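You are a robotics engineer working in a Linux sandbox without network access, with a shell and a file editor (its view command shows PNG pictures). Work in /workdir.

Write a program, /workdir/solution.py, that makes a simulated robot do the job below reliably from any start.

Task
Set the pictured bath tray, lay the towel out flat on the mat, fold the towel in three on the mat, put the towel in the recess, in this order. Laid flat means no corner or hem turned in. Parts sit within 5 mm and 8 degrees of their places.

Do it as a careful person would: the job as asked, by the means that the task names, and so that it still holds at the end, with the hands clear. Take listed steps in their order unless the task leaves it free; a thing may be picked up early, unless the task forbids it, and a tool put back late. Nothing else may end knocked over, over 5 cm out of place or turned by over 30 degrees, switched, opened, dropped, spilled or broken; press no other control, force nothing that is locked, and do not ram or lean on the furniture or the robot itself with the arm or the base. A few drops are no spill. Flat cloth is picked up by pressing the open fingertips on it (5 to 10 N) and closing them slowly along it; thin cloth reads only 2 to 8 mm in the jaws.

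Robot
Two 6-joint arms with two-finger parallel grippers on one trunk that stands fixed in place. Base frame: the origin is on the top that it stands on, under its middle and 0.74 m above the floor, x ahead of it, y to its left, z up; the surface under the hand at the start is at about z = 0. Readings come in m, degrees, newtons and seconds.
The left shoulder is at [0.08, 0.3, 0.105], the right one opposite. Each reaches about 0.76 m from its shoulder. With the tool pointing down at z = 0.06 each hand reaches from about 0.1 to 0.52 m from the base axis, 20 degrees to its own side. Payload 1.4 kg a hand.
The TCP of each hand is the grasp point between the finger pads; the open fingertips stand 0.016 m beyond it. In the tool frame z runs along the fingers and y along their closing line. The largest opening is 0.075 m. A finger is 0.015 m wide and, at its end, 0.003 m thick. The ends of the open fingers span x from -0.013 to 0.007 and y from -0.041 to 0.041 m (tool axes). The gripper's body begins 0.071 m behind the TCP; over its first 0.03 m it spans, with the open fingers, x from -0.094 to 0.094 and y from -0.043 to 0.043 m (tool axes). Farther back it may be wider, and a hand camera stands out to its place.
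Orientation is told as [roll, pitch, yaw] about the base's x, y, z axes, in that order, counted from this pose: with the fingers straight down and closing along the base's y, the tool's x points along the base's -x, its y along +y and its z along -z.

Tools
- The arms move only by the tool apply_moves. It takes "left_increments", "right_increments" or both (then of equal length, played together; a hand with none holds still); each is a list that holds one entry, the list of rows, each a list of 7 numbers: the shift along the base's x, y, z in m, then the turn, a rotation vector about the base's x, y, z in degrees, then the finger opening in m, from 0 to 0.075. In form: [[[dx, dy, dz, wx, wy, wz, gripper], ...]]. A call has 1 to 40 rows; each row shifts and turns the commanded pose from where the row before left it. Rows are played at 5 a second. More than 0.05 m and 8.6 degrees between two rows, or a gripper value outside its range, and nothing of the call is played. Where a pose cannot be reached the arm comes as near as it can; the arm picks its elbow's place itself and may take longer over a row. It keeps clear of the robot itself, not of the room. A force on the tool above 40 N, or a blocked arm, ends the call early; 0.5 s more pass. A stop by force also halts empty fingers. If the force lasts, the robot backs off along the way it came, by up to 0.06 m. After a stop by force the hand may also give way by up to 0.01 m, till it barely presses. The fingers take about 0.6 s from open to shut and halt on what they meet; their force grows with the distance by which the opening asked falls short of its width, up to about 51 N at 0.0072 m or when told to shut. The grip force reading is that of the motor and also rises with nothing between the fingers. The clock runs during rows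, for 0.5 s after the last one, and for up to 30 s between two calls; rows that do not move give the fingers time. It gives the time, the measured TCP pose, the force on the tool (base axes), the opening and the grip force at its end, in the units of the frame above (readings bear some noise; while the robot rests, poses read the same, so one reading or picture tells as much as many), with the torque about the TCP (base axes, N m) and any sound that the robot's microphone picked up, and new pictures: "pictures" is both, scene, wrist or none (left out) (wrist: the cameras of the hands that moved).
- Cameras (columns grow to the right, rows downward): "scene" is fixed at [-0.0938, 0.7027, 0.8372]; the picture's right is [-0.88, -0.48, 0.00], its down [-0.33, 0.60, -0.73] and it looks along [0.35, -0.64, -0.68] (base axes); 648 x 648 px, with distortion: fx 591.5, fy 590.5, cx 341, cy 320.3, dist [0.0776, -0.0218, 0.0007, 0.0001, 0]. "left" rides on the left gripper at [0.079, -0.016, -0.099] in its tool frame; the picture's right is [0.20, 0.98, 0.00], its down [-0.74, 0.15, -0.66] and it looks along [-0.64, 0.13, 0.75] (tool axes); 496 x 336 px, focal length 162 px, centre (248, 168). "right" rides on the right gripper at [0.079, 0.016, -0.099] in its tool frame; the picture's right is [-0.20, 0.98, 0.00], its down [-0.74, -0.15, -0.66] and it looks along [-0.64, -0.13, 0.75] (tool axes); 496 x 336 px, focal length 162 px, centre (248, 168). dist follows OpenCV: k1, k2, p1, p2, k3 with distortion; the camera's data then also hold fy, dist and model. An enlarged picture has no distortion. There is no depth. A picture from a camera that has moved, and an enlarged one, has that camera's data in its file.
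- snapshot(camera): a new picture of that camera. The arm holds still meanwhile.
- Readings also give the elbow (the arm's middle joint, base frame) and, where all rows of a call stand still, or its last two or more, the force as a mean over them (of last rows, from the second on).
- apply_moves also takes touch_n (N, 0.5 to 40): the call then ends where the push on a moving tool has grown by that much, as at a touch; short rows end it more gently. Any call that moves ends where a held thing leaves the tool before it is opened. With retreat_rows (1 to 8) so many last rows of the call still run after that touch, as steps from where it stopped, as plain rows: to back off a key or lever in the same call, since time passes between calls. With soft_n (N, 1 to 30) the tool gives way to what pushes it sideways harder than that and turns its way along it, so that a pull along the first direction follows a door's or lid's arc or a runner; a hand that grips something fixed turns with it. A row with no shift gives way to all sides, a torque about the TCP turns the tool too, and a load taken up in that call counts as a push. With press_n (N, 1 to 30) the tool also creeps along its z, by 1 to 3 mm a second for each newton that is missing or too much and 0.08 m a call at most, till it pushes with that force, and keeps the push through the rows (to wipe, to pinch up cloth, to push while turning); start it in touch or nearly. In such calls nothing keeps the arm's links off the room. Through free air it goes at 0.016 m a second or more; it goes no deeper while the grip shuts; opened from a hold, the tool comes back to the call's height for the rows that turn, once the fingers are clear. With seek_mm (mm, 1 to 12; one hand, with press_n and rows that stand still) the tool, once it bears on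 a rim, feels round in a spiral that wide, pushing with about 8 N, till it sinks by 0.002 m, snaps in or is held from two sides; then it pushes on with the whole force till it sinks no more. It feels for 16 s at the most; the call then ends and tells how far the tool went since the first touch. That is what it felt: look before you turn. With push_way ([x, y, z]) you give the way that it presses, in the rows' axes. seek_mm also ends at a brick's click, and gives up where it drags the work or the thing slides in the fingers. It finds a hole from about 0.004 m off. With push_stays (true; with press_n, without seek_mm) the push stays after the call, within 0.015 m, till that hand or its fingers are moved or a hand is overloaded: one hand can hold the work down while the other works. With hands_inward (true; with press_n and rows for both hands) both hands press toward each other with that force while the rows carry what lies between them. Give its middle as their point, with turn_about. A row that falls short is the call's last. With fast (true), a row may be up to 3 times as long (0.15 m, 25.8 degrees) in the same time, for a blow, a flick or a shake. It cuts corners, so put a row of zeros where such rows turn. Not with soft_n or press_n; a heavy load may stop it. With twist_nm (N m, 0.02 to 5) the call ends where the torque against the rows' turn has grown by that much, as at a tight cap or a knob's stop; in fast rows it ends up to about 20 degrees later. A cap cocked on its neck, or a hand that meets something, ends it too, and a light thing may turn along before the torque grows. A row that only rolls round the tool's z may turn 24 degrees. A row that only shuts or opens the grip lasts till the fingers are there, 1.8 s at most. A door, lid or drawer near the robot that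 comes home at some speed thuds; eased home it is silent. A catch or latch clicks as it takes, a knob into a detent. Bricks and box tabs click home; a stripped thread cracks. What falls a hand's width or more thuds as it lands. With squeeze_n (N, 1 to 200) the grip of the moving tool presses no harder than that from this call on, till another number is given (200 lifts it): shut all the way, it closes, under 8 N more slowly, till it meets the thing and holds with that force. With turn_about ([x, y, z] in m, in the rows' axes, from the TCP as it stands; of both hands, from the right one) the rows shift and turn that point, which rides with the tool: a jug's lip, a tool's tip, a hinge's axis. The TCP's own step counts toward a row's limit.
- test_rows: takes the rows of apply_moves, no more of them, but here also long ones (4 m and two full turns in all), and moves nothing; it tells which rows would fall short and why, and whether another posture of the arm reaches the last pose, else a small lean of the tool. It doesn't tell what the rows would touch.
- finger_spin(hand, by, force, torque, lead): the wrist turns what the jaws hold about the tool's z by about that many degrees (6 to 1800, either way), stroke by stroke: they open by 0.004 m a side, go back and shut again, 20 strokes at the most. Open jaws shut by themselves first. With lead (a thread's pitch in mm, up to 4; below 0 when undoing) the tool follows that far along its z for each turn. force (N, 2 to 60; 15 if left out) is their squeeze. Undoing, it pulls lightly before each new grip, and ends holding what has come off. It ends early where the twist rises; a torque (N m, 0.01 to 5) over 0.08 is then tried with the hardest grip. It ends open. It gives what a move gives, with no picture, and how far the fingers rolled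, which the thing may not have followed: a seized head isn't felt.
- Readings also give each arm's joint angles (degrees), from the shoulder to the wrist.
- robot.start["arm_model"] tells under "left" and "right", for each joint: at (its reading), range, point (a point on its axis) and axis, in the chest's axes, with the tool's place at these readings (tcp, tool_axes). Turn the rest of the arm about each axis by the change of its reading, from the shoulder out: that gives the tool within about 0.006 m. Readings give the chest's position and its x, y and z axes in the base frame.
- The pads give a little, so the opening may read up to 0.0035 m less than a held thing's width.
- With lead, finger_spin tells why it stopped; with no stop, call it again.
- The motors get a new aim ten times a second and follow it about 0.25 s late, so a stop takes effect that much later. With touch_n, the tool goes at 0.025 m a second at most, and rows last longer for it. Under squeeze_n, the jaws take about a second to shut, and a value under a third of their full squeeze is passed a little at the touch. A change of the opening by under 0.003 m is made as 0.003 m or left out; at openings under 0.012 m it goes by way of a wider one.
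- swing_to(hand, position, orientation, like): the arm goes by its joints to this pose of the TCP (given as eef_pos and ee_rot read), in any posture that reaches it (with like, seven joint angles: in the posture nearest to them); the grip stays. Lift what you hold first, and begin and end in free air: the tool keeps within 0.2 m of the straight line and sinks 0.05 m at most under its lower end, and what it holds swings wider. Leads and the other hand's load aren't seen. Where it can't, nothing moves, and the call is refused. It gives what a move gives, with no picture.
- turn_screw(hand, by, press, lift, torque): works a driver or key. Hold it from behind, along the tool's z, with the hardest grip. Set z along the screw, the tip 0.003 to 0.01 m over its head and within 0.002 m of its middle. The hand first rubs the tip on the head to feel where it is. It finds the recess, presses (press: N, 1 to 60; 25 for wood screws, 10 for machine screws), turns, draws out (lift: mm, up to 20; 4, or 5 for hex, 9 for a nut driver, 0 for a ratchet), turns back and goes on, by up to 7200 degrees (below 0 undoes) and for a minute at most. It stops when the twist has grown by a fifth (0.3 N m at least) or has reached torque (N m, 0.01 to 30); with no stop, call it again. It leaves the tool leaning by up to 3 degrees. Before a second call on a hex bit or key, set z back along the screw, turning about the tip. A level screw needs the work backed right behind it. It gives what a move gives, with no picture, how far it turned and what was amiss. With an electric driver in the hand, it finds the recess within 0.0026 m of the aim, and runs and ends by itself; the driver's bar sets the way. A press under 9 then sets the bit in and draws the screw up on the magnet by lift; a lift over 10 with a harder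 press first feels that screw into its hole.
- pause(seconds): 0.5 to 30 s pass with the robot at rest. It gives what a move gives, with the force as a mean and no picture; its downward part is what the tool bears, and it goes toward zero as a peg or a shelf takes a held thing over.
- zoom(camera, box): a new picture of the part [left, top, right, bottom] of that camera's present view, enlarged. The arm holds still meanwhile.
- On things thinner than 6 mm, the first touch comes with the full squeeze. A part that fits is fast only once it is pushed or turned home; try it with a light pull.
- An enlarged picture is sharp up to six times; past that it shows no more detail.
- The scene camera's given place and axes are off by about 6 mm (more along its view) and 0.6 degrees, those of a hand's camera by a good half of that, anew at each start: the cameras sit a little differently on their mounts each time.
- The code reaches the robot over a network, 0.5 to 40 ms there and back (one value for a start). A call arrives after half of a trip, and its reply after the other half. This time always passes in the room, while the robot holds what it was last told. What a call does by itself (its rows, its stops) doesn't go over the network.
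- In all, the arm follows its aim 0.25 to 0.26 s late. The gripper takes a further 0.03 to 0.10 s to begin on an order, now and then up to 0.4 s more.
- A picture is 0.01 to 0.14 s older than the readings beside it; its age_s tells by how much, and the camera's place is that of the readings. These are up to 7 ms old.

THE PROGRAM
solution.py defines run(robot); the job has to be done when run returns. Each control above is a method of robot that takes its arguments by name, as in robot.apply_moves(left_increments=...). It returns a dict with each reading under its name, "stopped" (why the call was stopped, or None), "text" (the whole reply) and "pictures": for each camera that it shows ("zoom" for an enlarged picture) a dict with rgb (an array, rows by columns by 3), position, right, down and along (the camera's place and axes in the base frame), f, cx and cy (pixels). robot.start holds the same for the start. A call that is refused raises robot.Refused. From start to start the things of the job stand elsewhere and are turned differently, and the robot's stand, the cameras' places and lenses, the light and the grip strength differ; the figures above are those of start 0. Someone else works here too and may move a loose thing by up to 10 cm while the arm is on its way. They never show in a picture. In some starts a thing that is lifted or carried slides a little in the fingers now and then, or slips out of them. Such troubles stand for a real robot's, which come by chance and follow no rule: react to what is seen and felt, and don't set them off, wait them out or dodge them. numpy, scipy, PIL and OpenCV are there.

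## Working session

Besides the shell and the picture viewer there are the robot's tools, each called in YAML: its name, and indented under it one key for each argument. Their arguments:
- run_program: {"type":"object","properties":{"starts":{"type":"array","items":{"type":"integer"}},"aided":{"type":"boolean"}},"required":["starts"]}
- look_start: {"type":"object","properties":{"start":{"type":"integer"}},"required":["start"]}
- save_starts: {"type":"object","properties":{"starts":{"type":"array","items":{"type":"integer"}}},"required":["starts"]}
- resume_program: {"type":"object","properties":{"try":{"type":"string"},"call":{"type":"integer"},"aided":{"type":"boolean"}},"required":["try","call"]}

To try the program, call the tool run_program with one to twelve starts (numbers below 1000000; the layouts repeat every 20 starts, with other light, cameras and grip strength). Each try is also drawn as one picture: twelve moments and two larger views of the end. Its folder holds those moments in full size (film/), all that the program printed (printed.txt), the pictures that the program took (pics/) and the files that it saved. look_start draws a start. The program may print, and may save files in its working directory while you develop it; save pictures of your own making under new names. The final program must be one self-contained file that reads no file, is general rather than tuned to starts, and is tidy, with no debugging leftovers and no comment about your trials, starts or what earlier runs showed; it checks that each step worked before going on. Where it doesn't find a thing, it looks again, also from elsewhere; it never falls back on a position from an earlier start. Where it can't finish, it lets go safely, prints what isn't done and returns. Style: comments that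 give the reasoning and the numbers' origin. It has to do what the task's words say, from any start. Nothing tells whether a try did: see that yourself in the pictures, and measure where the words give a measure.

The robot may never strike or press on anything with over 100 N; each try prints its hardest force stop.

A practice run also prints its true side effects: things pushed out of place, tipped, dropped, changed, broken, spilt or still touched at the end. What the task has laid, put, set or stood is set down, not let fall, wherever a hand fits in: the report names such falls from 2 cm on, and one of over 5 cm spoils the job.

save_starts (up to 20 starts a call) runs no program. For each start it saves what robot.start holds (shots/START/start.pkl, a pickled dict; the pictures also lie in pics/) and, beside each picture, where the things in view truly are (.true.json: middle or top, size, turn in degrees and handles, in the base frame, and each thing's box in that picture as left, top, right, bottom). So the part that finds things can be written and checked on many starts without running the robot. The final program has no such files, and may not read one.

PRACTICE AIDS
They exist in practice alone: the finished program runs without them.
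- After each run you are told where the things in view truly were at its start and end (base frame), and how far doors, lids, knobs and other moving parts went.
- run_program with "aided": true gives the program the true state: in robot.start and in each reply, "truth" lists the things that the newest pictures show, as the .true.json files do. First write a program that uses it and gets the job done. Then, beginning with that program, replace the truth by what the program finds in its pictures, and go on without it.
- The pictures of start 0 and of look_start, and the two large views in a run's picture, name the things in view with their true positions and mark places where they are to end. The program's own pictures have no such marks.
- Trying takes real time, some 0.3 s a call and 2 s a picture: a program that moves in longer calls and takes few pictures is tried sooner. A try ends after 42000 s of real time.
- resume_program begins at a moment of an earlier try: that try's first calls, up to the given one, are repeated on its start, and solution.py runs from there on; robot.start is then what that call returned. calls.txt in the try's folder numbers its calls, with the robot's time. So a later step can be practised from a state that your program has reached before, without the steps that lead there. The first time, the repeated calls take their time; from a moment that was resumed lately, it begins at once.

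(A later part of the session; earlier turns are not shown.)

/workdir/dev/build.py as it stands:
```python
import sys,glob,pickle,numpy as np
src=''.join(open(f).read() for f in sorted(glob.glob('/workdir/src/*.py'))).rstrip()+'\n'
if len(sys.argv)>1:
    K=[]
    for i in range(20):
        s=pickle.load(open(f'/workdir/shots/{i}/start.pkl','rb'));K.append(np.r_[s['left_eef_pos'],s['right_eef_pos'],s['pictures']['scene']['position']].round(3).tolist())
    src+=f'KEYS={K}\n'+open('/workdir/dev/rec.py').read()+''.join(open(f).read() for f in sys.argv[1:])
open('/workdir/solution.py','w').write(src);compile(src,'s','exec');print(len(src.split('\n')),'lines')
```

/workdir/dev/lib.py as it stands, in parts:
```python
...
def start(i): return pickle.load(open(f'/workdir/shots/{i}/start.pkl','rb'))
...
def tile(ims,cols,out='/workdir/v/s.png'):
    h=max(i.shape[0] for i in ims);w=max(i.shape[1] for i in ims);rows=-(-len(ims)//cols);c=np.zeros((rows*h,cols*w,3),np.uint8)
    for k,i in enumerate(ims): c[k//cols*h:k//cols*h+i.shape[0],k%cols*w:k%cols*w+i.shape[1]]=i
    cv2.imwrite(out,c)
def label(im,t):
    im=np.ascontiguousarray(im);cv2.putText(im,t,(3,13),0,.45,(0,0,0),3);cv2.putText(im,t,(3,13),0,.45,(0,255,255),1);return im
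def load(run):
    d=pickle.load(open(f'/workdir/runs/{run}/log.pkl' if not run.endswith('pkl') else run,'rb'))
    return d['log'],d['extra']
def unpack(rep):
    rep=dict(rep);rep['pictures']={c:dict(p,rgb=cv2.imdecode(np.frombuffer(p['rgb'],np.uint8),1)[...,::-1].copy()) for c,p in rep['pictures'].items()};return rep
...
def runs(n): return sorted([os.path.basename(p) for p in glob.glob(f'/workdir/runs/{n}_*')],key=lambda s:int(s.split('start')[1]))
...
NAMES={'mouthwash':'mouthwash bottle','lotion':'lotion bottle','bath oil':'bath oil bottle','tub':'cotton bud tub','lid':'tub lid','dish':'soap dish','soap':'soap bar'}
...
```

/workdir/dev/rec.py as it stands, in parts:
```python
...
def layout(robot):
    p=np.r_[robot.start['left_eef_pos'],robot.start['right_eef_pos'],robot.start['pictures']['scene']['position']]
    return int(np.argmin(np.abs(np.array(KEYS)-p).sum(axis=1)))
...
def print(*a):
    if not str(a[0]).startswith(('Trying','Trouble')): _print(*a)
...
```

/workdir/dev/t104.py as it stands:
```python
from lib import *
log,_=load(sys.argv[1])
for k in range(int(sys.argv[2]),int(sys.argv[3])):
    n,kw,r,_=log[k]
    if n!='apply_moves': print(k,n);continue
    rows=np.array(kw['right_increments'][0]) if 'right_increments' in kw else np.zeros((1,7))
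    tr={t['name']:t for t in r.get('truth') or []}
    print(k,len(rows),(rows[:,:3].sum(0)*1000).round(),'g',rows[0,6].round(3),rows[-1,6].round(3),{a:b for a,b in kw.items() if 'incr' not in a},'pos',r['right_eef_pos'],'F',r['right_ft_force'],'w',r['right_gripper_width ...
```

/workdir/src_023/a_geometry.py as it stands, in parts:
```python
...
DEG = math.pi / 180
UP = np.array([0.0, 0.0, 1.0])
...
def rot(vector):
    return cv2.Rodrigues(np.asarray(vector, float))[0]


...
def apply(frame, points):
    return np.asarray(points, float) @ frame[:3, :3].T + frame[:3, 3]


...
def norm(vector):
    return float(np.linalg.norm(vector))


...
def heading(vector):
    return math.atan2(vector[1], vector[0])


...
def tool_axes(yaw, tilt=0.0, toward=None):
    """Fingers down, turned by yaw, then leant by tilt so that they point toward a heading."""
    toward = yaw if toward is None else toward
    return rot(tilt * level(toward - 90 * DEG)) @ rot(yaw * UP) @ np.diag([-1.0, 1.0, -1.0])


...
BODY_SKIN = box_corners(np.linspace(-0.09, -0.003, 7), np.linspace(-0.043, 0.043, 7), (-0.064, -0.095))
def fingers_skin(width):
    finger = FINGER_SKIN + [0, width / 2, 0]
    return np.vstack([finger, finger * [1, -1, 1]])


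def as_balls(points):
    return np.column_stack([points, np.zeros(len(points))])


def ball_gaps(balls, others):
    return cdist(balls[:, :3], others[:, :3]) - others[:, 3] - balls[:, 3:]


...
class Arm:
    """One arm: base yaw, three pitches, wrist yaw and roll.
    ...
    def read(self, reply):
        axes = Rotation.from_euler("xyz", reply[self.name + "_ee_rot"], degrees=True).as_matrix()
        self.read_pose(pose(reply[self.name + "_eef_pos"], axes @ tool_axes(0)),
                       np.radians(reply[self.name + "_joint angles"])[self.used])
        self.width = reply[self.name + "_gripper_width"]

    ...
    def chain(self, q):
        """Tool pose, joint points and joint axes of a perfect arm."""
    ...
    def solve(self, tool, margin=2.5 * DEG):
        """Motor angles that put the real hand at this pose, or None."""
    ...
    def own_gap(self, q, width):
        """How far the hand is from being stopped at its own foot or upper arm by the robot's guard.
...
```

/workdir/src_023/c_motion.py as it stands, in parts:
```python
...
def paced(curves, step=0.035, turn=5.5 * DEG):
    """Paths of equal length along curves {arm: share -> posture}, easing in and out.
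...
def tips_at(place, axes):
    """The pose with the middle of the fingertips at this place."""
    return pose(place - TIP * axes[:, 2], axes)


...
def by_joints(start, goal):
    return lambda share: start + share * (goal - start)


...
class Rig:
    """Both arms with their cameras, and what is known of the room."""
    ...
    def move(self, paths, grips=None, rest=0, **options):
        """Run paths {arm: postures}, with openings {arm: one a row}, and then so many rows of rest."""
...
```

```bash
cd /workdir/dev; cat e6.py | head -50; cat t48.py | head -50
```

```text
def run(robot):
    lay=layout(robot);rig=Rig(robot);L,R=rig.arms;rng=np.random.default_rng(lay);out=[]
    rig.move(paced({a:by_joints(a.q,a.q-np.radians([0,25,0,0,0,0])) for a in rig.arms}))
    rig.move(paced({a:by_joints(a.q,np.radians([0,0,90,70,90,0])) for a in rig.arms}),rest=2)
    def rows(a,q,n): return [np.array(a.rows([a.q+s*(q-a.q) for s in np.linspace(0,1,n+1)],[a.width*.99]*n)).tolist()]
    def axes(): return tool_axes(rng.uniform(-math.pi,math.pi),rng.uniform(-45,45)*DEG*rng.uniform(0,1))
    t=time.time()
    while len(out)<700 and time.time()-t<420:
        if len(out)%2==0:
            a=rig.arms[rng.integers(2)];q=a.solve(tips_at(a.foot*[1,1,0]+rng.uniform(.08,.26)*level(rng.uniform(-100,100)*DEG)+rng.uniform(0,.12)*UP,axes()))
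            if q is None: continue
            goals={a:q}
        else:
            c=np.array([rng.uniform(.2,.45),rng.uniform(-.2,.15),rng.choice([.005,.005,.08,.2])]);d=rng.uniform(.03,.13)*level(rng.uniform(0,180)*DEG)
            goals={L:L.solve(tips_at(c+d,axes())),R:R.solve(tips_at(c-d,axes()))}
            if any(q is None for q in goals.values()): continue
        try: r=robot.test_rows(**{a.name+'_increments':rows(a,q,30) for a,q in goals.items()})
        except robot.Refused as e: r={'text':'REFUSED '+str(e)}
        out.append(({a.name:(a.q,q) for a,q in goals.items()},{k:v for k,v in r.items() if k!='pictures'}))
    pickle.dump((out,{a.name:a.q for a in rig.arms}),open('tr.pkl','wb'));print(len(out))
from lib import *
G=pickle.load(open('guards.pkl','rb'));arms={n:Arm(n,start(0)) for n in('left','right')}
for run,k,n,q,w,what in G:
    a=arms[n];tool,J,_=a.chain(q);links=a.links_as_balls(q);hand=np.vstack([as_balls(apply(tool,np.vstack([BODY_SKIN,FINGER_SKIN]))),links[:6]])
    print(run[1:],k,n[0],(q/DEG).round(),what[-22:],'own %.3f'%a.own_gap(q),'tips',tips_of(tool).round(2),'cam',a.camera(q)[:3,3].round(2))
```

```bash
cd /workdir/dev; cat > e11.py <<'E'
def run(robot):
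    lay=layout(robot);rig=Rig(robot);L,R=rig.arms;rng=np.random.default_rng(lay);out=[]
    rig.move(paced({a:by_joints(a.q,a.q-np.radians([0,25,0,0,0,0])) for a in rig.arms}))
    rig.move(paced({a:by_joints(a.q,np.radians([0,0,90,70,90,0])) for a in rig.arms}),grips={R:[.05 if lay%2 else .066]},rest=4)
    def rows(a,q,n): return [np.array(a.rows([a.q+s*(q-a.q) for s in np.linspace(0,1,n+1)],[a.grip]*n)).tolist()]
    t=time.time();a=R
    while len(out)<600 and time.time()-t<300:
        ax=rot(rng.normal(size=3)*2*DEG)@tool_axes(rng.choice([-90,90])*DEG+rng.normal()*4*DEG,rng.uniform(-45,25)*DEG)
        q=a.solve(tips_at(np.array([rng.uniform(.14,.2),-.3+rng.uniform(-.06,.06),rng.uniform(.01,.06)]),ax))
        if q is None or abs(a.own_gap(q,a.grip)+.004)>.016: continue
        try: r=robot.test_rows(**{a.name+'_increments':rows(a,q,30)})
        except robot.Refused as e: r={'text':'REFUSED '+str(e)}
        out.append((q,a.grip,r['text']))
    pickle.dump(out,open('tr.pkl','wb'));print(len(out))
E
cd ..; python3 dev/build.py dev/e11.py
```

```text
3105 lines
```

run_program:
  starts: [13,2]
  aided: true

```text
start 13: the program ran to its end; ended at 34 s after 602 calls; force stops 0; side effects: none; picture: runs/024_start13/film.png
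truly, at the start (base frame, m): bath oil bottle middle [0.151, -0.457, 0.044], turned -1.0 degrees; lotion bottle middle [0.215, -0.405, 0.044], turned -113.0 degrees; mouthwash bottle middle [0.476, -0.475, 0.044], turned 136.0 degrees; cotton bud tub middle [0.368, -0.55, 0.038], turned -122.0 degrees; tub lid middle [0.334, -0.425, 0.009], turned -38.0 degrees; soap dish middle [0.237, -0.511, 0.009], turned -62.0 degrees; soap bar middle [0.046, -0.482, 0.011], turned 42.0 degrees; towel middle [0.402, 0.356, 0.022], its own corners [[0.504, 0.371, 0.003], [0.442, 0.258, 0.003], [0.282, 0.285, 0.003], [0.452, 0.429, 0.009]], 26% lying open; mat top [0.31, 0.085, 0.0], turned -90.0 degrees; recess top [0.305, -0.186, 0.006], turned -90.0 degrees; shampoo miniature middle [0.289, -0.614, 0.039], turned -44.0 degrees; comb carton middle [0.234, -0.66, 0.009], turned -84.0 degrees; soap carton middle [0.17, -0.684, 0.01], turned -87.0 degrees; toothbrush carton middle [0.352, -0.702, 0.01], turned -75.0 degrees; face wipes pack middle [0.18, -0.8, 0.009], turned -90.0 degrees; face wipes pack middle [0.435, -0.632, 0.009], turned 0.0 degrees
truly, at the end (base frame, m): lotion bottle middle [0.215, -0.405, 0.044], turned -113.0 degrees; mouthwash bottle middle [0.476, -0.475, 0.044], turned 136.0 degrees; cotton bud tub middle [0.368, -0.55, 0.038], turned -122.0 degrees; tub lid middle [0.334, -0.425, 0.009], turned -38.0 degrees; soap dish middle [0.237, -0.511, 0.009], turned -62.0 degrees; soap bar middle [0.046, -0.482, 0.011], turned 42.0 degrees; towel middle [0.402, 0.356, 0.022], its own corners [[0.504, 0.371, 0.003], [0.442, 0.258, 0.003], [0.282, 0.285, 0.003], [0.452, 0.429, 0.009]], 26% lying open; mat top [0.31, 0.085, 0.0], turned -90.0 degrees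; recess top [0.305, -0.186, 0.006], turned -90.0 degrees; bath tray middle [0.305, -0.235, 0.012], turned -90.0 degrees; bath tray leaflet middle [0.585, -0.2, 0.133], turned -90.0 degrees; face wipes pack middle [0.435, -0.632, 0.009], turned 0.0 degrees; light switch rocker middle [0.685, 0.2, 0.403], turned to 7.0 degrees (shut -7.0, open 7.0); comb carton middle [0.234, -0.66, 0.009], turned -84.0 degrees; toothbrush carton middle [0.352, -0.702, 0.01], turned -75.0 degrees
truly, parts that move: light switch rocker turns from -7 (shut) to 7 (open) degrees: 7 at the start, 7 to 7 on the way, 7 at the end
600

start 2: the program ran to its end; ended at 24 s after 602 calls; force stops 0; side effects: none; picture: runs/024_start2/film.png
truly, at the start (base frame, m): bath oil bottle middle [0.275, -0.555, 0.044], turned -115.0 degrees; lotion bottle middle [0.537, -0.455, 0.044], turned -139.0 degrees; mouthwash bottle middle [0.454, -0.454, 0.044], turned 95.0 degrees; cotton bud tub middle [0.39, -0.412, 0.038], turned -68.0 degrees; tub lid middle [0.064, -0.482, 0.009], turned 164.0 degrees; soap dish middle [0.601, -0.561, 0.009], turned -143.0 degrees; soap bar middle [0.218, -0.467, 0.011], turned -33.0 degrees; towel middle [0.402, 0.363, 0.023], its own corners [[0.483, 0.435, 0.003], [0.475, 0.297, 0.003], [0.342, 0.248, 0.003], [0.415, 0.455, 0.004]], 25% lying open; mat top [0.36, 0.085, 0.0], turned -90.0 degrees; recess top [0.355, -0.186, 0.006], turned -90.0 degrees; shampoo miniature middle [0.339, -0.614, 0.039], turned -44.0 degrees; comb carton middle [0.284, -0.66, 0.009], turned -84.0 degrees; soap carton middle [0.22, -0.684, 0.01], turned -87.0 degrees; bath tray middle [0.355, -0.235, 0.012], turned -90.0 degrees; toothbrush carton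 middle [0.402, -0.702, 0.01], turned -75.0 degrees; face wipes pack middle [0.485, -0.632, 0.009], turned 0.0 degrees
truly, at the end (base frame, m): bath oil bottle middle [0.275, -0.555, 0.044], turned -115.0 degrees; lotion bottle middle [0.537, -0.455, 0.044], turned -139.0 degrees; mouthwash bottle middle [0.454, -0.454, 0.044], turned 95.0 degrees; cotton bud tub middle [0.39, -0.412, 0.038], turned -68.0 degrees; tub lid middle [0.064, -0.482, 0.009], turned 164.0 degrees; soap dish middle [0.601, -0.561, 0.009], turned -143.0 degrees; soap bar middle [0.218, -0.467, 0.011], turned -33.0 degrees; towel middle [0.402, 0.363, 0.023], its own corners [[0.483, 0.435, 0.003], [0.475, 0.297, 0.003], [0.342, 0.248, 0.003], [0.415, 0.455, 0.004]], 25% lying open; mat top [0.36, 0.085, 0.0], turned -90.0 degrees; recess top [0.355, -0.186, 0.006], turned -90.0 degrees; bath tray middle [0.355, -0.235, 0.012], turned -90.0 degrees; bath tray leaflet middle [0.635, -0.2, 0.133], turned -90.0 degrees; shampoo miniature middle [0.339, -0.614, 0.039], turned -44.0 degrees; face wipes pack middle [0.485, -0.632, 0.009], turned 0.0 degrees; comb carton middle [0.284, -0.66, 0.009], turned -84.0 degrees; toothbrush carton middle [0.402, -0.702, 0.01], turned -75.0 degrees
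600
```

```bash
cd /workdir/dev; cat > t108.py <<'E'
from lib import *
a=Arm('right',start(0));D=[]
for r in ('024_start13','024_start2'): D+=pickle.load(open(f'/workdir/runs/{r}/tr.pkl','rb'))
C=collections.Counter(re.sub(r'[\d.]+','#',t)[:230] for q,w,t in D)
for k,v in C.most_common(8): print(v,k)
E
python3 t108.py
```

```text
669 every row is in reach
68 right hand would fall short: row # (row #: the arm would meet the robot's body; short by # m and # degrees; no clear posture reaches the last pose from here; it does with the tool turned by [#, #, #] degrees about the base axes)
67 right hand would fall short: row # (row #: the arm would meet the robot's body; short by # m and # degrees; no clear posture reaches the last pose from here; it does with the tool turned by [-#, #, #] degrees about the base axes)
53 right hand would fall short: row #, # (row #: the arm would meet the robot's body; short by # m and # degrees; no clear posture reaches the last pose from here; it does with the tool turned by [-#, #, -#] degrees about the base ax
53 right hand would fall short: row #, # (row #: the arm would meet the robot's body; short by # m and # degrees; no clear posture reaches the last pose from here; it does with the tool turned by [#, #, #] degrees about the base axes
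51 right hand would fall short: row #, # (row #: the arm would meet the robot's body; short by # m and # degrees; no clear posture reaches the last pose from here; it does with the tool turned by [-#, #, #] degrees about the base axe
45 right hand would fall short: row # (row #: the arm would meet the robot's body; short by # m and # degrees; no clear posture reaches the last pose from here; it does with the tool turned by [-#, #, -#] degrees about the base axes)
35 right hand would fall short: row #, # (row #: the arm would meet the robot's body; short by # m and # degrees; no clear posture reaches the last pose from here; it does with the tool turned by [#, #, -#] degrees about the base axe
```

```bash
cd /workdir/dev; cat > t108.py <<'E'
from lib import *
a=Arm('right',start(0));D=[]
for r in ('024_start13','024_start2'): D+=pickle.load(open(f'/workdir/runs/{r}/tr.pkl','rb'))
def parts(q,width):
    tool, (foot, shoulder, elbow, *_), _ = a.chain(q)
    H={'fing':as_balls(apply(tool,fingers_skin(width))),'body':as_balls(apply(tool,BODY_SKIN)),'cam':np.array([[*apply(tool, a.mount[:3, 3] + [0.005, 0, -0.053]), 0.016]]),'wrist':np.array([[*apply(tool, [-0.044, 0, -0.125]), 0.055]])}
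    O={'plate':a.plate,'sh':np.array([[*(foot + (shoulder - foot) * [1.45, 1.45, 0.9]), 0.039]]),'up':np.array([[*(shoulder + share * (elbow - shoulder)), 0.053] for share in np.linspace(0.2, 1, 9)])}
    g={h+'-'+o:ball_gaps(H[h],O[o]).min()-.003 for h in H for o in O};k=min(g,key=g.get);return k,g[k]
R=[(*parts(q,w),'every row' in t,math.asin(-a.chain(q)[0][2,0])/DEG,w) for q,w,t in D]
for k in sorted({r[0] for r in R}):
    rr=[r for r in R if r[0]==k];print(k,len(rr),' '.join('%d:%d/%d'%(b,sum(r[2] for r in x),len(x)) for b in range(-20,12,2) for x in [[r for r in rr if b<=r[1]*1000<b+2]] if x))
for lo in range(-45,25,14):
    rr=[r for r in R if lo<=r[3]<lo+14];print('lean',lo,' '.join('%d:%d/%d'%(b,sum(r[2] for r in x),len(x)) for b in range(-20,12,2) for x in [[r for r in rr if b<=r[1]*1000<b+2]] if x))
E
python3 t108.py
```

```text
body-sh 17 -20:0/1 -18:0/3 -16:0/1 -14:0/2 -12:0/2 -10:0/2 -8:0/1 -6:0/2 -4:2/2 -2:1/1
cam-up 47 -18:0/1 -16:1/1 -12:0/2 -10:1/1 -8:1/1 -6:1/1 -4:3/4 -2:2/2 0:6/6 2:3/3 4:5/5 6:5/5 8:5/5 10:9/9
fing-plate 22 -18:0/1 -14:0/1 -12:0/1 -4:2/2 -2:2/2 0:6/6 2:2/2 4:2/2 6:4/4 8:1/1
fing-sh 1094 -20:0/61 -18:0/52 -16:0/59 -14:0/75 -12:0/68 -10:4/72 -8:15/82 -6:45/73 -4:59/71 -2:45/49 0:83/83 2:70/70 4:66/66 6:70/70 8:77/77 10:61/61
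wrist-sh 20 -20:0/2 -18:0/2 -16:0/1 -14:0/2 -12:0/1 -10:0/2 -8:0/3 -6:0/1 -4:0/1 -2:1/1 0:1/1 4:1/1 6:2/2
lean -45 -20:0/9 -18:0/7 -16:0/7 -14:0/16 -12:0/15 -10:2/12 -8:1/12 -6:2/9 -4:14/18 -2:11/14 0:17/17 2:13/13 4:15/15 6:27/27 8:18/18 10:16/16
lean -31 -20:0/13 -18:0/11 -16:0/7 -14:0/10 -12:0/12 -10:1/16 -8:2/19 -6:12/21 -4:11/14 -2:7/8 0:21/21 2:16/16 4:14/14 6:13/13 8:17/17 10:22/22
lean -17 -20:0/10 -18:0/11 -16:0/14 -14:0/20 -12:0/15 -10:0/23 -8:2/27 -6:7/11 -4:13/16 -2:6/6 0:19/19 2:14/14 4:20/20 6:12/12 8:17/17 10:13/13
lean -3 -20:0/19 -18:0/16 -16:0/18 -14:0/20 -12:0/20 -10:1/15 -8:8/16 -6:15/21 -4:14/17 -2:12/12 0:19/19 2:19/19 4:13/13 6:15/15 8:18/18 10:9/9
lean 11 -20:0/12 -18:0/12 -16:0/12 -14:0/13 -12:0/9 -10:1/10 -8:3/11 -6:10/13 -4:13/14 -2:13/13 0:17/17 2:11/11 4:10/10 6:12/12 8:10/10 10:10/10
```

```bash
cd /workdir/dev; cat > t109.py <<'E'
from lib import *
from scipy.optimize import minimize
arms={n:Arm(n,start(0)) for n in('left','right')};a=arms['right'];D=[]
for r in ('024_start13','024_start2'): D+=[(a,q,w,'every row' in t,1) for q,w,t in pickle.load(open(f'/workdir/runs/{r}/tr.pkl','rb'))]
for f in glob.glob('/workdir/runs/*/tr.pkl'):
    if '024_' in f: continue
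    out,_=pickle.load(open(f,'rb'))
    for g,r in out:
        if len(g)==1:
            (n,(q0,q)),=g.items();t=r['text']
            if 'every row' in t or "robot's body" in t: D.append((arms[n],q,.074,'every row' in t,0))
P=[]
for a,q,w,ok,new in D:
    tool, (foot, shoulder, elbow, *_), _ = a.chain(q)
    hand=np.vstack([as_balls(apply(tool, np.vstack([fingers_skin(w), BODY_SKIN]))),[*apply(tool, a.mount[:3, 3] + [0.005, 0, -0.053]), 0.016],[*apply(tool, [-0.044, 0, -0.125]), 0.055]])
    rest=ball_gaps(hand,np.vstack([a.plate,[[*(shoulder + share * (elbow - shoulder)), 0.053] for share in np.linspace(0.2, 1, 9)]])).min()-.003
    if rest<0 or a.own_gap(q,w)>.03: continue
    hand[:,:3]=(hand[:,:3]-foot)@rot(heading(shoulder-foot)*UP);P.append((hand,ok,new));sh=(shoulder-foot)@rot(heading(shoulder-foot)*UP)
H=np.array([p[0] for p in P]);ok=np.array([p[1] for p in P]);new=np.array([p[2] for p in P]);print(len(P),new.sum(),sh,foot)
def gaps(B): return np.min([(np.linalg.norm(H[:,:,:3]-b[:3],axis=2)-H[:,:,3]-b[3]).min(1) for b in B],axis=0)
def show(B):
    g=gaps(B)*1000
    for m in (new==1,new==0): print(' '.join('%d:%d/%d'%(b,ok[x].sum(),x.sum()) for b in range(-10,12,2) for x in [m&(g>=b)&(g<b+2)]))
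B0=[np.r_[sh*[1.45,1.45,.9],.042]];show(B0)
def loss(B): return np.logaddexp(0,-(2*ok-1)*gaps(B)/.001).clip(0,8).sum()
for name,mk,x0 in (('one',lambda x:[np.array([x[0],0,x[1],x[2]])],[.029,.04,.038]),('two',lambda x:[np.array([x[0],s*x[3],x[1],x[2]]) for s in(-1,1)],[.029,.04,.033,.008]),('stack',lambda x:[np.array([x[0],0,x[1],x[2]]),np.array([x[3],0,x[4],x[5]])],[.029,.04,.038,0,.01,.05])):
    r=minimize(lambda x:loss(mk(x/1000)),np.array(x0)*1000,method='Powell');print(name,r.x,r.fun);show(mk(r.x/1000))
E
python3 t109.py
```

```text
Traceback (most recent call last):
  File "/workdir/dev/t109.py", line 7, in <module>
    out,_=pickle.load(open(f,'rb'))
    ^^^^^
ValueError: too many values to unpack (expected 2)
```

```bash
cd /workdir/dev; ls ../runs/*/tr.pkl; sed -i "s/    out,_=pickle.load(open(f,'rb'))/    out=pickle.load(open(f,'rb'))\n    if len(out)!=2: continue\n    out=out[0]/" t109.py; python3 t109.py
```

```text
../runs/010_start0/tr.pkl
../runs/010_start1/tr.pkl
../runs/010_start2/tr.pkl
../runs/016_start0/tr.pkl
../runs/016_start13/tr.pkl
../runs/019_start0/tr.pkl
../runs/019_start13/tr.pkl
../runs/024_start13/tr.pkl
../runs/024_start2/tr.pkl
1409 1110 [0.02  0.    0.041] [ 0.06  -0.3    0.064]
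-10:4/69 -8:15/82 -6:44/73 -4:61/73 -2:47/51 0:83/83 2:72/72 4:71/71 6:77/77 8:82/82 10:63/63
-10:1/10 -8:1/5 -6:0/3 -4:5/6 -2:5/6 0:4/6 2:10/10 4:4/4 6:8/9 8:4/4 10:6/6
one [21.569 32.762 43.565] 183.61660114956925
-10:0/61 -8:0/69 -6:1/68 -4:5/78 -2:22/74 0:49/66 2:59/62 4:62/62 6:79/79 8:82/82 10:71/71
-10:0/1 -8:0/4 -6:0/8 -4:1/7 -2:0/3 0:2/5 2:4/6 4:6/8 6:2/2 8:10/10 10:6/6
two [22.405 32.707 42.836  0.   ] 183.78524208588414
-10:0/59 -8:0/69 -6:0/69 -4:6/77 -2:20/70 0:51/70 2:59/62 4:64/64 6:78/78 8:80/80 10:73/73
-10:0/1 -8:0/4 -6:0/8 -4:1/7 -2:0/3 0:2/5 2:4/6 4:6/8 6:3/3 8:9/9 10:6/6
stack [ 21.577  32.749  43.553 -30.233  10.     50.   ] 183.61752872160008
-10:0/61 -8:0/69 -6:0/67 -4:6/79 -2:22/74 0:48/65 2:60/63 4:62/62 6:78/78 8:83/83 10:71/71
-10:0/1 -8:0/4 -6:0/8 -4:1/7 -2:0/3 0:2/5 2:4/6 4:6/8 6:2/2 8:10/10 10:6/6
```

```bash
cd /workdir/dev; cat > t105.py <<'E'
from lib import *
ims=[]
for a in sys.argv[1:]:
    if '_' in a: log,_=load(a);continue
    r=unpack(log[int(a)][2]);p=list(r['pictures'].values())[0];ims.append(label(p['rgb'][...,::-1].copy(),a))
tile(ims,3)
E
python3 t105.py 023_start61 374 377 380 023_start55 219 223 229 023_start62 199 204 209; grep -n "^\[19[0-9]\|^\[20[0-9]\|^\[18[0-9]" ../runs/023_start62/notes.txt | grep -v "stock\|closely" | cut -c1-150
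```

```text
124:[187 280s] LIES lotion [0.401, -0.414, 0.015] 90 45.0 age 1
125:[187 280s] pick plan lotion 1.3 tilt 37 0.048 tray face 90 to 0
126:[190 295s] last look True 1.25 err(-1,1,1) tilt 90/90
127:[193 300s] gripped 0.0292 0.03 err(-3,-1,1) tilt 90/90
128:[196 301s] held True 0.77 at [ 428.2 -449.9   52.9] moved [ 0.3 -0.3  1.8] err(-1,0,1) tilt 90/89
129:[196 301s] LOW 0.4s n 13 mean 47 max 53 gap ends 24 16 min 24
130:[199 307s] held True 0.84 at [ 424.7 -313.8   41.9] moved [ 0.1  0.4 -0. ] err(-1,-1,1) tilt 2/2
131:[204 312s] tray loose 423 True [ 0.351 -0.242 -0.026]
132:[205 312s] held True 0.83 at [ 431.6 -312.    43.9] moved [0.2 0.2 0.1] err(2,1,-0) tilt 2/2
133:[208 315s] TROUBLE a move was stopped in row 3 (right hand): the force on the tool passed its limit at 41 N (the readings are from after the stop)
```

View /workdir/v/s.png

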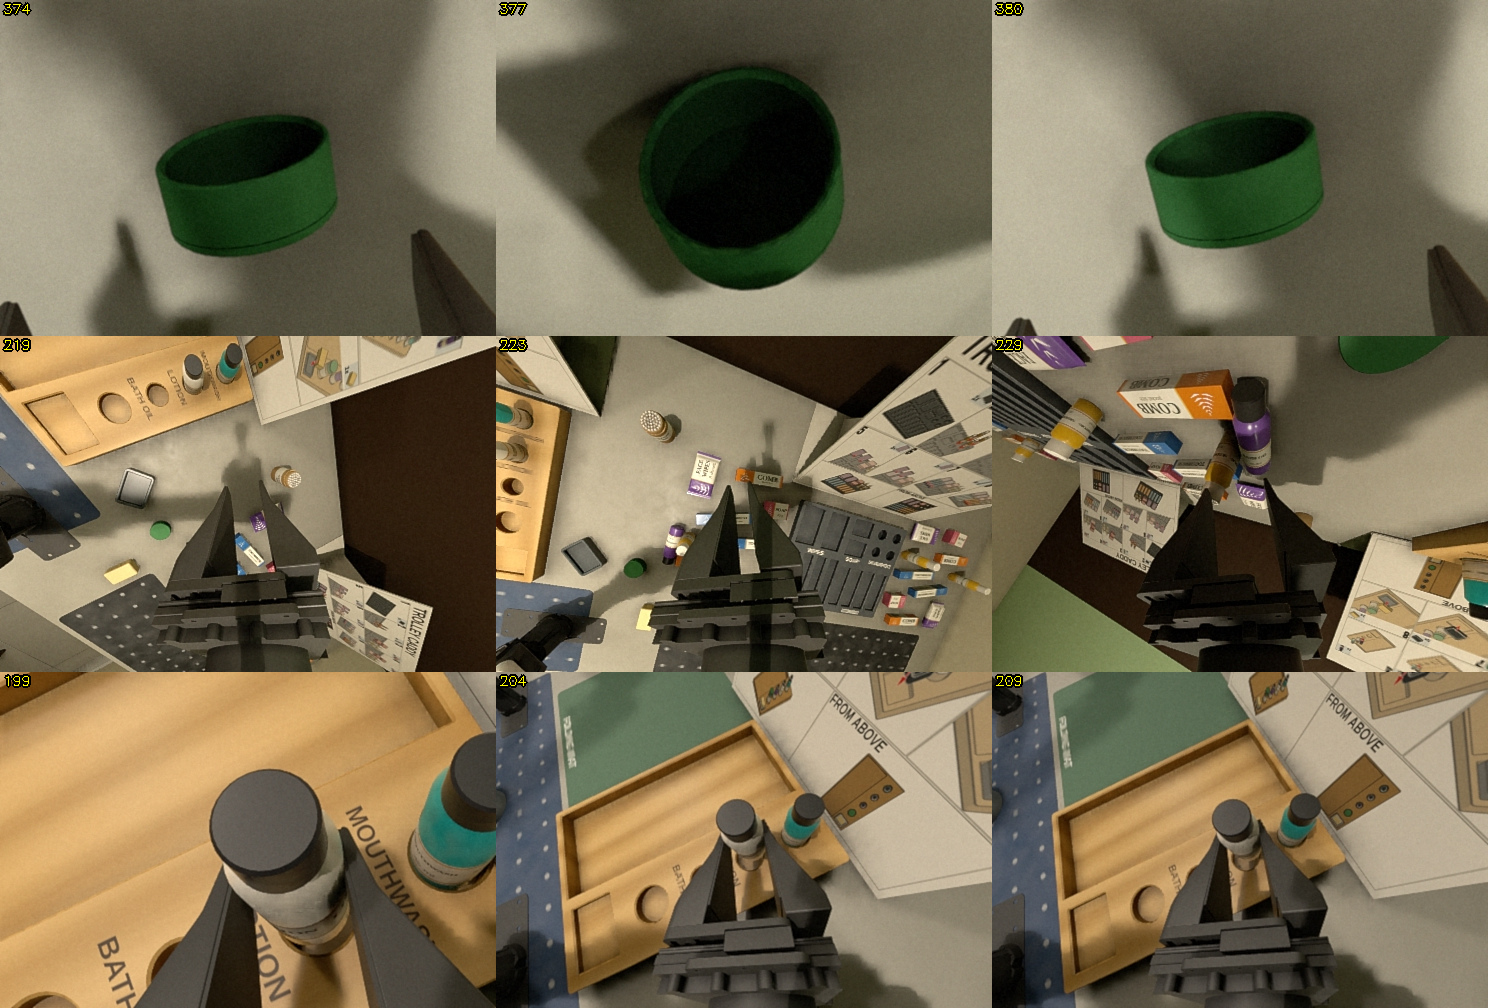

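```bash
cd /workdir/runs; grep -n "stock" 023_start62/notes.txt | awk -F'[][ ]' '$2<215' | grep "tub\|bath" | cut -c1-110; grep "^\[1[0-8][0-9]" 023_start62/notes.txt | grep -v "stock\|closely" | cut -c1-130 | tail -32; grep -n "near" ../src/f_towel.py
```

```text
4:[18 33s] stock 3 bath oil 1.29 err(-1,-1,1) tilt 0/0
5:[18 33s] stock 3 tub 1.15 err(-1,-0,0) tilt 0/0
20:[37 68s] stock 3 bath oil 0.9 err(-1,1,1) tilt 0/0
21:[37 68s] stock 3 tub 1.02 err(1,1,1) tilt 0/0
28:[40 84s] stock 4 bath oil 0.88 err(-1,1,1) tilt 0/0
29:[40 84s] stock 4 tub 1.19 err(1,1,1) tilt 0/0
38:[45 97s] stock 5 bath oil 0.82 err(-0,1,2) tilt 0/0
39:[45 97s] stock 5 tub 1.05 err(0,-0,1) tilt 0/0
77:[130 186s] stock 3 bath oil 1.2 err(0,-0,2) tilt 0/0
78:[130 186s] stock 3 tub 1.08 err(0,-0,1) tilt 0/0
102:[178 257s] stock 3 bath oil 1.2 err(-0,-0,2) tilt 0/0
103:[178 257s] stock 3 tub 0.55 err(-111,-217,-28) tilt 73/0
112:[184 269s] stock 4 bath oil 0.97 err(-0,0,2) tilt 0/0
113:[184 269s] stock 4 tub 0.24 err(141,218,6) tilt 0/0
118:[186 280s] stock 5 bath oil 0.91 err(-0,1,2) tilt 0/0
119:[186 280s] stock 5 tub 0.3 err(162,112,24) tilt 0/0
[101 163s] held True 0.81 at [  92.7 -595.1   17. ] moved [0.6 0.2 0. ] err(-2,0,2) tilt 9/9
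[107 167s] held True 0.84 at [  95.  -593.7    6.8] moved [-0.4  0.  -0.1] err(-0,1,2) tilt 10/9
[110 168s] held True 0.84 at [  93.9 -593.2    7.1] moved [-0.1 -0.3  0.1] err(-1,2,2) tilt 9/8
[110 168s] probe [-0.5  3.2  4.6] 4.3 0.0 drift [1.2 0.2 0. ] [2.6, 2.5, 4.0]
[113 170s] held True 0.8 at [  94.8 -591.9   15.2] moved [0.7 0.2 0. ] err(-2,1,2) tilt 9/8
[117 172s] held True 0.82 at [  93.5 -600.1    6.3] moved [-0.8 -0.2  0. ] err(-1,1,2) tilt 10/9
[120 173s] held True 0.84 at [  93.6 -600.     6.3] moved [ 0.   0.  -0.1] err(-1,1,2) tilt 10/9
[120 173s] probe [-0.8 -3.6  3.8] 3.9 0.0 drift [1.  1.4 0. ] [1.9, 1.4, 1.9]
[121 175s] down 4.5 [-3.2, -3.0, 8.6]
[130 186s] LIES mouthwash [0.103, -0.602, 0.044] 0 -159.0 age 1
[130 186s] pick plan mouthwash 0.0 tilt 14 0.06 tray face 0 to 0
[133 201s] last look False 1.4 err(-2,-0,1) tilt 0/0
[137 208s] gripped 0.029 0.03 err(-3,-0,1) tilt 0/0
[140 209s] held False 0.84 at [  92.2 -600.8   38.3] moved [0.  1.5 0.8] err(-1,-1,2) tilt 1/1
[140 209s] LOW 1.9s n 33 mean 42 max 53 gap ends 89 16 min 19
[143 217s] held True 0.81 at [ 484.4 -314.8   43.3] moved [-0.5  0.1  0.4] err(1,-0,1) tilt 0/0
[149 221s] held True 0.85 at [ 487.5 -314.6   27.4] moved [-0.2  0.   0.2] err(1,-0,1) tilt 0/0
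[152 222s] held True 0.74 at [ 486.2 -313.4   17. ] moved [-1.1 -0.   0.1] err(0,-0,1) tilt 1/0
[152 222s] probe [-1.3  1.1  9. ] 8.9 0.009000000000000001 drift [0. 0. 0.] [3.6, -0.8, 0.2]
[153 224s] down 0.5 [0.3, 0.8, 1.8]
[157 227s] CHECK mouthwash 0 True 1.25 [-0.6  1.4  0.4] err(2,0,0) tilt 1/0 [0.49, -0.306, 0.052]
[157 227s] pick plan lotion 0.0 tilt 28 0.06 tray face 0 to 0
[160 231s] last look False 1.45 err(-1,-2,1) tilt 0/0
[166 240s] gripped 0.0292 0.03 err(-2,-3,1) tilt 0/0
[169 241s] held False 0.79 at [ 533.2 -465.1   38.7] moved [1.4 0.5 2.4] err(0,-2,2) tilt 1/0
[169 241s] LOW 0.3s n 14 mean 45 max 53 gap ends 40 15 min 20
[170 244s] DROP lotion 8/10 [ 446. -350.   54.]
[170 244s] TROUBLE forced
[187 280s] LIES lotion [0.401, -0.414, 0.015] 90 45.0 age 1
[187 280s] pick plan lotion 1.3 tilt 37 0.048 tray face 90 to 0
56:        """The smallest rectangle round it, with its x axis nearest to this heading."""
215:        near = ("table", "tray") if self.floor(tips_of(arm.hand(q))) == TRAY_TOP else ("table",)
216:        return self.rig.gap(arm, q, width, beside=self.rest(self.rig.other(arm)) if beside is None else beside, near=near)
502:        """A plan to draw a nearly flat towel smooth and square onto the target, and its stages; or None.
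587:        """A plan to turn the far (1) or near (-1) hem over so that a flap of this width is folded in,
660:        """Fold the far third in and the near third over it. Returns the outline."""
```

```bash
cd /workdir/dev; python3 - <<'E'
from lib import *
log,_=load('023_start62');last=None
for k in range(165,215):
    for t in log[k][2].get('truth') or []:
        if t['name']=='cotton bud tub' and (t['centre'],t['tilt'])!=last: last=(t['centre'],t['tilt']);print(k,last)
E
python3 t105.py 023_start62 174 176 177 183 185 189
```

```text
165 ([0.383, -0.42, 0.038], 0)
170 ([0.373, -0.435, 0.038], 0)
188 ([0.368, -0.441, 0.039], 1)
191 ([0.366, -0.445, 0.038], 0)
192 ([0.362, -0.451, 0.041], 8)
193 ([0.363, -0.448, 0.038], 0)
211 ([0.297, -0.512, 0.038], 0)Traceback (most recent call last):
  File "/workdir/dev/t105.py", line 5, in <module>
    r=unpack(log[int(a)][2]);p=list(r['pictures'].values())[0];ims.append(label(p['rgb'][...,::-1].copy(),a))
                               ~~~~~~~~~~~~~~~~~~~~~~~~~~~~^^^
IndexError: list index out of range
```

View /workdir/v/s.png

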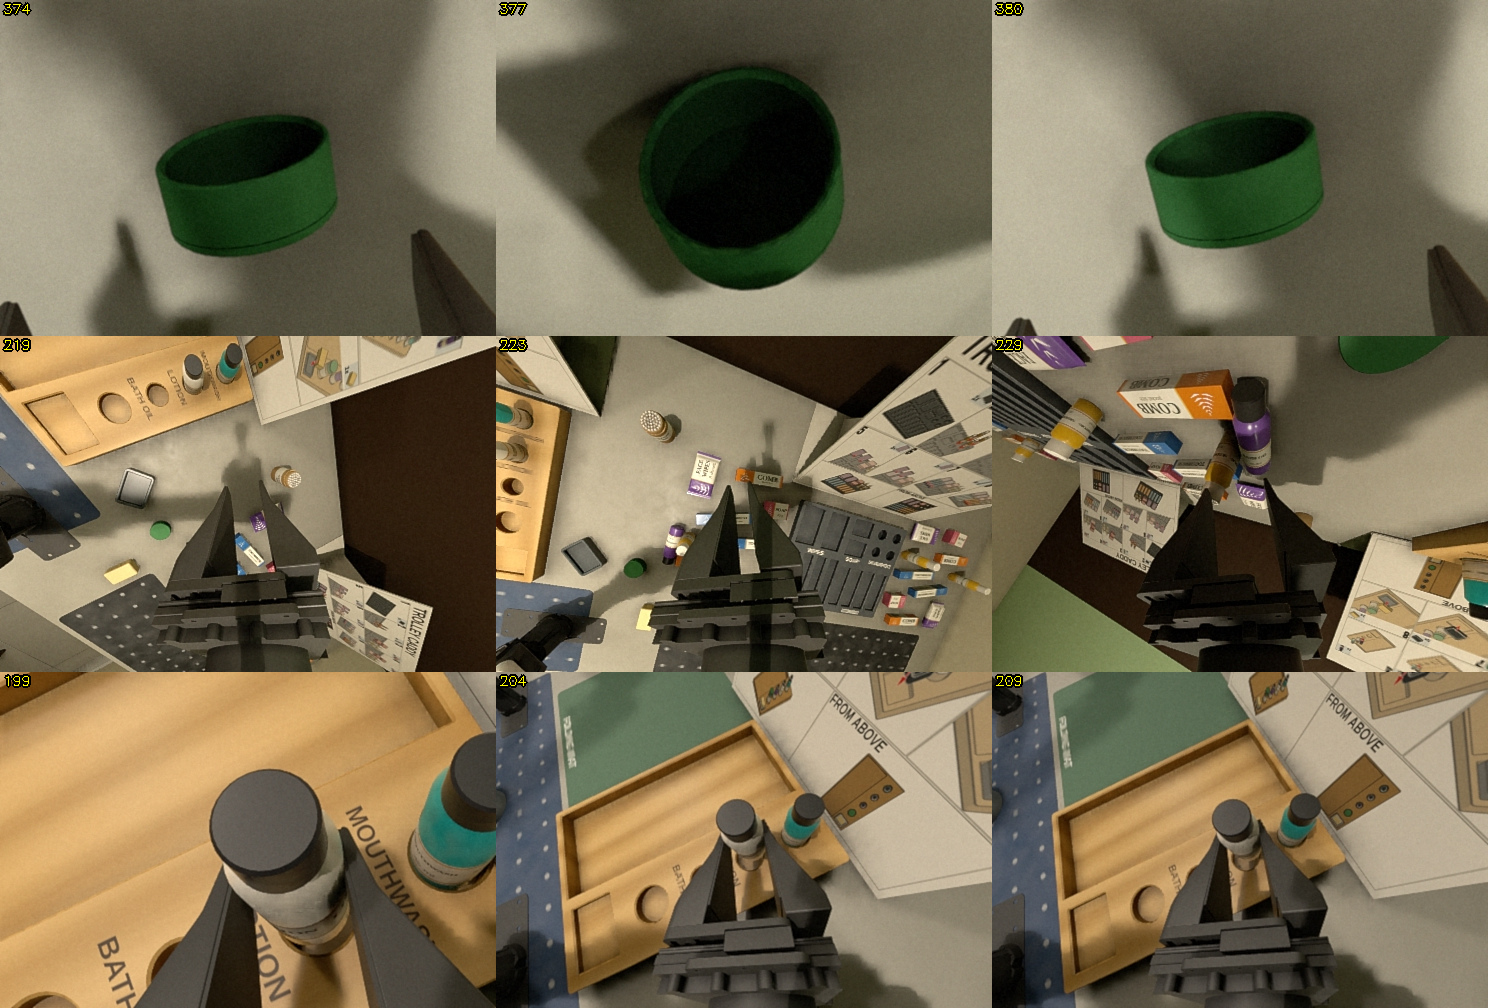

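```bash
cd /workdir/dev; cat > t110.py <<'E'
from lib import *
for n in ('021','023'):
  F=[];big=[]
  for r in runs(n):
    log,_=load(r);end=[int(l[1:].split()[0]) for l in open(f'/workdir/runs/{r}/notes.txt') if 'TRAY DONE' in l];end=end[0] if end else len(log)
    for k,(name,kw,rep,_) in enumerate(log[:end]):
        if name=='apply_moves' and 'right_increments' in kw:
            f=np.array(rep['right_ft_force']);F.append(norm(f))
            if norm(f)>13: big.append((r[-2:],k,round(norm(f))))
  print(n,len(F),np.percentile(F,[50,90,99,99.5]).round(1),big[:70])
E
python3 t110.py; grep -n "settle" ../src/*.py | cut -c1-170
```

```text
021 2448 [ 2.7  5.6  9.9 13.4] [('21', 277, 13), ('21', 278, 14), ('21', 298, 15), ('21', 299, 15), ('21', 303, 13), ('21', 304, 13), ('21', 305, 15), ('21', 309, 19), ('21', 312, 20), ('21', 313, 20), ('36', 722, 14), ('36', 723, 17), ('36', 724, 17), ('36', 725, 18), ('36', 1099, 14)]
023 3774 [ 2.7  5.3 11.4 14.2] [('52', 79, 18), ('52', 80, 23), ('52', 81, 27), ('53', 707, 13), ('55', 234, 17), ('55', 235, 19), ('57', 47, 14), ('57', 48, 17), ('57', 284, 17), ('57', 285, 20), ('57', 286, 24), ('58', 136, 13), ('58', 139, 15), ('58', 140, 14), ('58', 144, 17), ('58', 147, 19), ('58', 148, 19), ('58', 211, 13), ('60', 363, 17), ('62', 201, 18), ('62', 202, 23), ('62', 203, 28), ('62', 206, 32), ('62', 207, 38), ('63', 221, 14)]
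../src/c_motion.py:259:    def settle(self, goals, within=0.001):
../src/e_tray.py:338:        rig.settle({arm: tool}, 0.0015)
../src/e_tray.py:404:                rig.settle({arm: over}, 0.0012)
../src/f_towel.py:293:        rig.settle(low, 0.002)
../src/f_towel.py:325:        rig.settle({arm: arm.hand(leaning(arm, tool)) for arm, tool in stage.items()}, 0.002 if smooth else 0.005)
../src/f_towel.py:650:        self.rig.settle({arm: arm.hand(leaning(arm, tool)) for arm, tool in low.items()}, 0.003)
```

```bash
cd /workdir/dev; cat > t111.py <<'E'
from lib import *
for r in runs(sys.argv[1]):
    if not os.path.exists(f'/workdir/runs/{r}/log.pkl'): continue
    log,_=load(r);last={};N=open(f'/workdir/runs/{r}/notes.txt').read().split('\n')
    for k in range(len(log)):
        for t in log[k][2].get('truth') or []:
            n=t['name']
            if n in NAMES.values() or n=='towel' or 'centre' not in t or 'carton' in n or 'wipes' in n or 'miniature' in n and abs(t['centre'][1])>.7: continue
            c=np.array(t['centre'])
            if n in last and norm(c-last[n][0])>.0025 and norm(c-last[n][0])<.1:
                prev=[l for l in N if l and int(l[1:].split()[0])<=k and ('plan' in l or 'DROP' in l or 'DONE' in l)]
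                print(r[-2:],n,last[n][1],k,((c-last[n][0])*1000).round(),prev[-1][:75] if prev else '')
            if n not in last or norm(c-last[n][0])>.0025: last[n]=(c,k)
            else: last[n]=(last[n][0],k)
E
python3 t111.py 023; python3 t111.py 021
```

```text
55 shampoo miniature 214 215 [ -4. -19.   0.] [215 391s] DROP bath oil 7/10 [ 386. -264.   57.]
55 shampoo miniature 230 231 [ 3. -3.  1.] [227 403s] pick plan bath oil 2.9 tilt 24 0.048 table face 90 to 9
55 shampoo miniature 231 232 [ -2. -58. -26.] [227 403s] pick plan bath oil 2.9 tilt 24 0.048 table face 90 to 9
55 shampoo miniature 232 233 [2. 2. 0.] [227 403s] pick plan bath oil 2.9 tilt 24 0.048 table face 90 to 9
61 bath tray leaflet 118 119 [10.  0.  0.] [115 232s] pick plan lotion 0.1 tilt 35 0.06 tray face 0 to 0
63 bath tray leaflet 138 139 [3. 2. 0.] [132 228s] pick plan lotion 0.3 tilt 49 0.06 tray face 0 to 0
21 bath tray leaflet 50 51 [6. 3. 0.] [47 78s] pick plan lotion 0.3 tilt 35 0.06 tray
31 bath tray leaflet 88 89 [1. 3. 0.] [85 91s] pick plan lotion 0.2 tilt 49 0.06 tray
35 bath tray leaflet 322 323 [3. 0. 0.] [215 290s] TRAY DONE ['mouthwash', 'lotion', 'bath oil', 'tub', 'lid', 'dis
```

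```bash
cd /workdir/dev; grep -n "CARD" -B1 -A8 ../src/b_vision.py | sed -n 1,50p; python3 t104.py 023_start61 115 124 | cut -c1-150; python3 t105.py 023_start61 117 123 023_start63 137 021_start21 49
```

```text
335-# The corners of the instruction card, which leans back behind the tray's far end.
336:CARD = np.vstack([box_corners((0.18, 0.29), (-0.16, 0.23), (0,)), box_corners((0.287,), (-0.16, 0.23), (0.275,))])
337-MAT_HALF = 0.185
338-
339-
340-def rectangle(centre, half, z, step, trim):
341-    """Points and tangents along a rectangle, anticlockwise, leaving out its rounded corners."""
342-    corners = np.asarray(centre) + np.asarray(half) * [[-1, -1], [1, -1], [1, 1], [-1, 1]]
343-    rows = []
344-    for a, b in zip(corners, np.roll(corners, -1, axis=0)):
115 zoom
116 40 [ 154. -175.   -1.] g 0.046 0.06 {} pos [0.594, -0.4202, 0.1459] F [-3.3, 1.2, 0.5] w 0.0603 0.0 
117 snapshot
118 zoom
119 3 [ -9.   0. -47.] g 0.06 0.06 {} pos [0.5906, -0.4189, 0.1104] F [-0.3, -1.0, 4.8] w 0.0603 0.1 
120 5 [ -1.  -5. -53.] g 0.06 0.06 {} pos [0.5872, -0.4252, 0.0452] F [0.2, 0.3, 1.6] w 0.0603 0.0 
121 3 [14. 10. 35.] g 0.06 0.06 {} pos [0.5923, -0.4212, 0.052] F [-1.7, 0.6, -1.4] w 0.0603 0.2 
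122 2 [-9. -4. -5.] g 0.06 0.06 {} pos [0.5881, -0.4221, 0.0467] F [4.1, -0.9, -0.4] w 0.0603 0.0 
123 3 [ 7.  4. 19.] g 0.06 0.06 {} pos [0.5977, -0.4208, 0.0632] F [2.6, -1.9, -1.8] w 0.0603 0.1 Traceback (most recent call last):
  File "/workdir/dev/t105.py", line 5, in <module>
    r=unpack(log[int(a)][2]);p=list(r['pictures'].values())[0];ims.append(label(p['rgb'][...,::-1].copy(),a))
                               ~~~~~~~~~~~~~~~~~~~~~~~~~~~~^^^
IndexError: list index out of range
```

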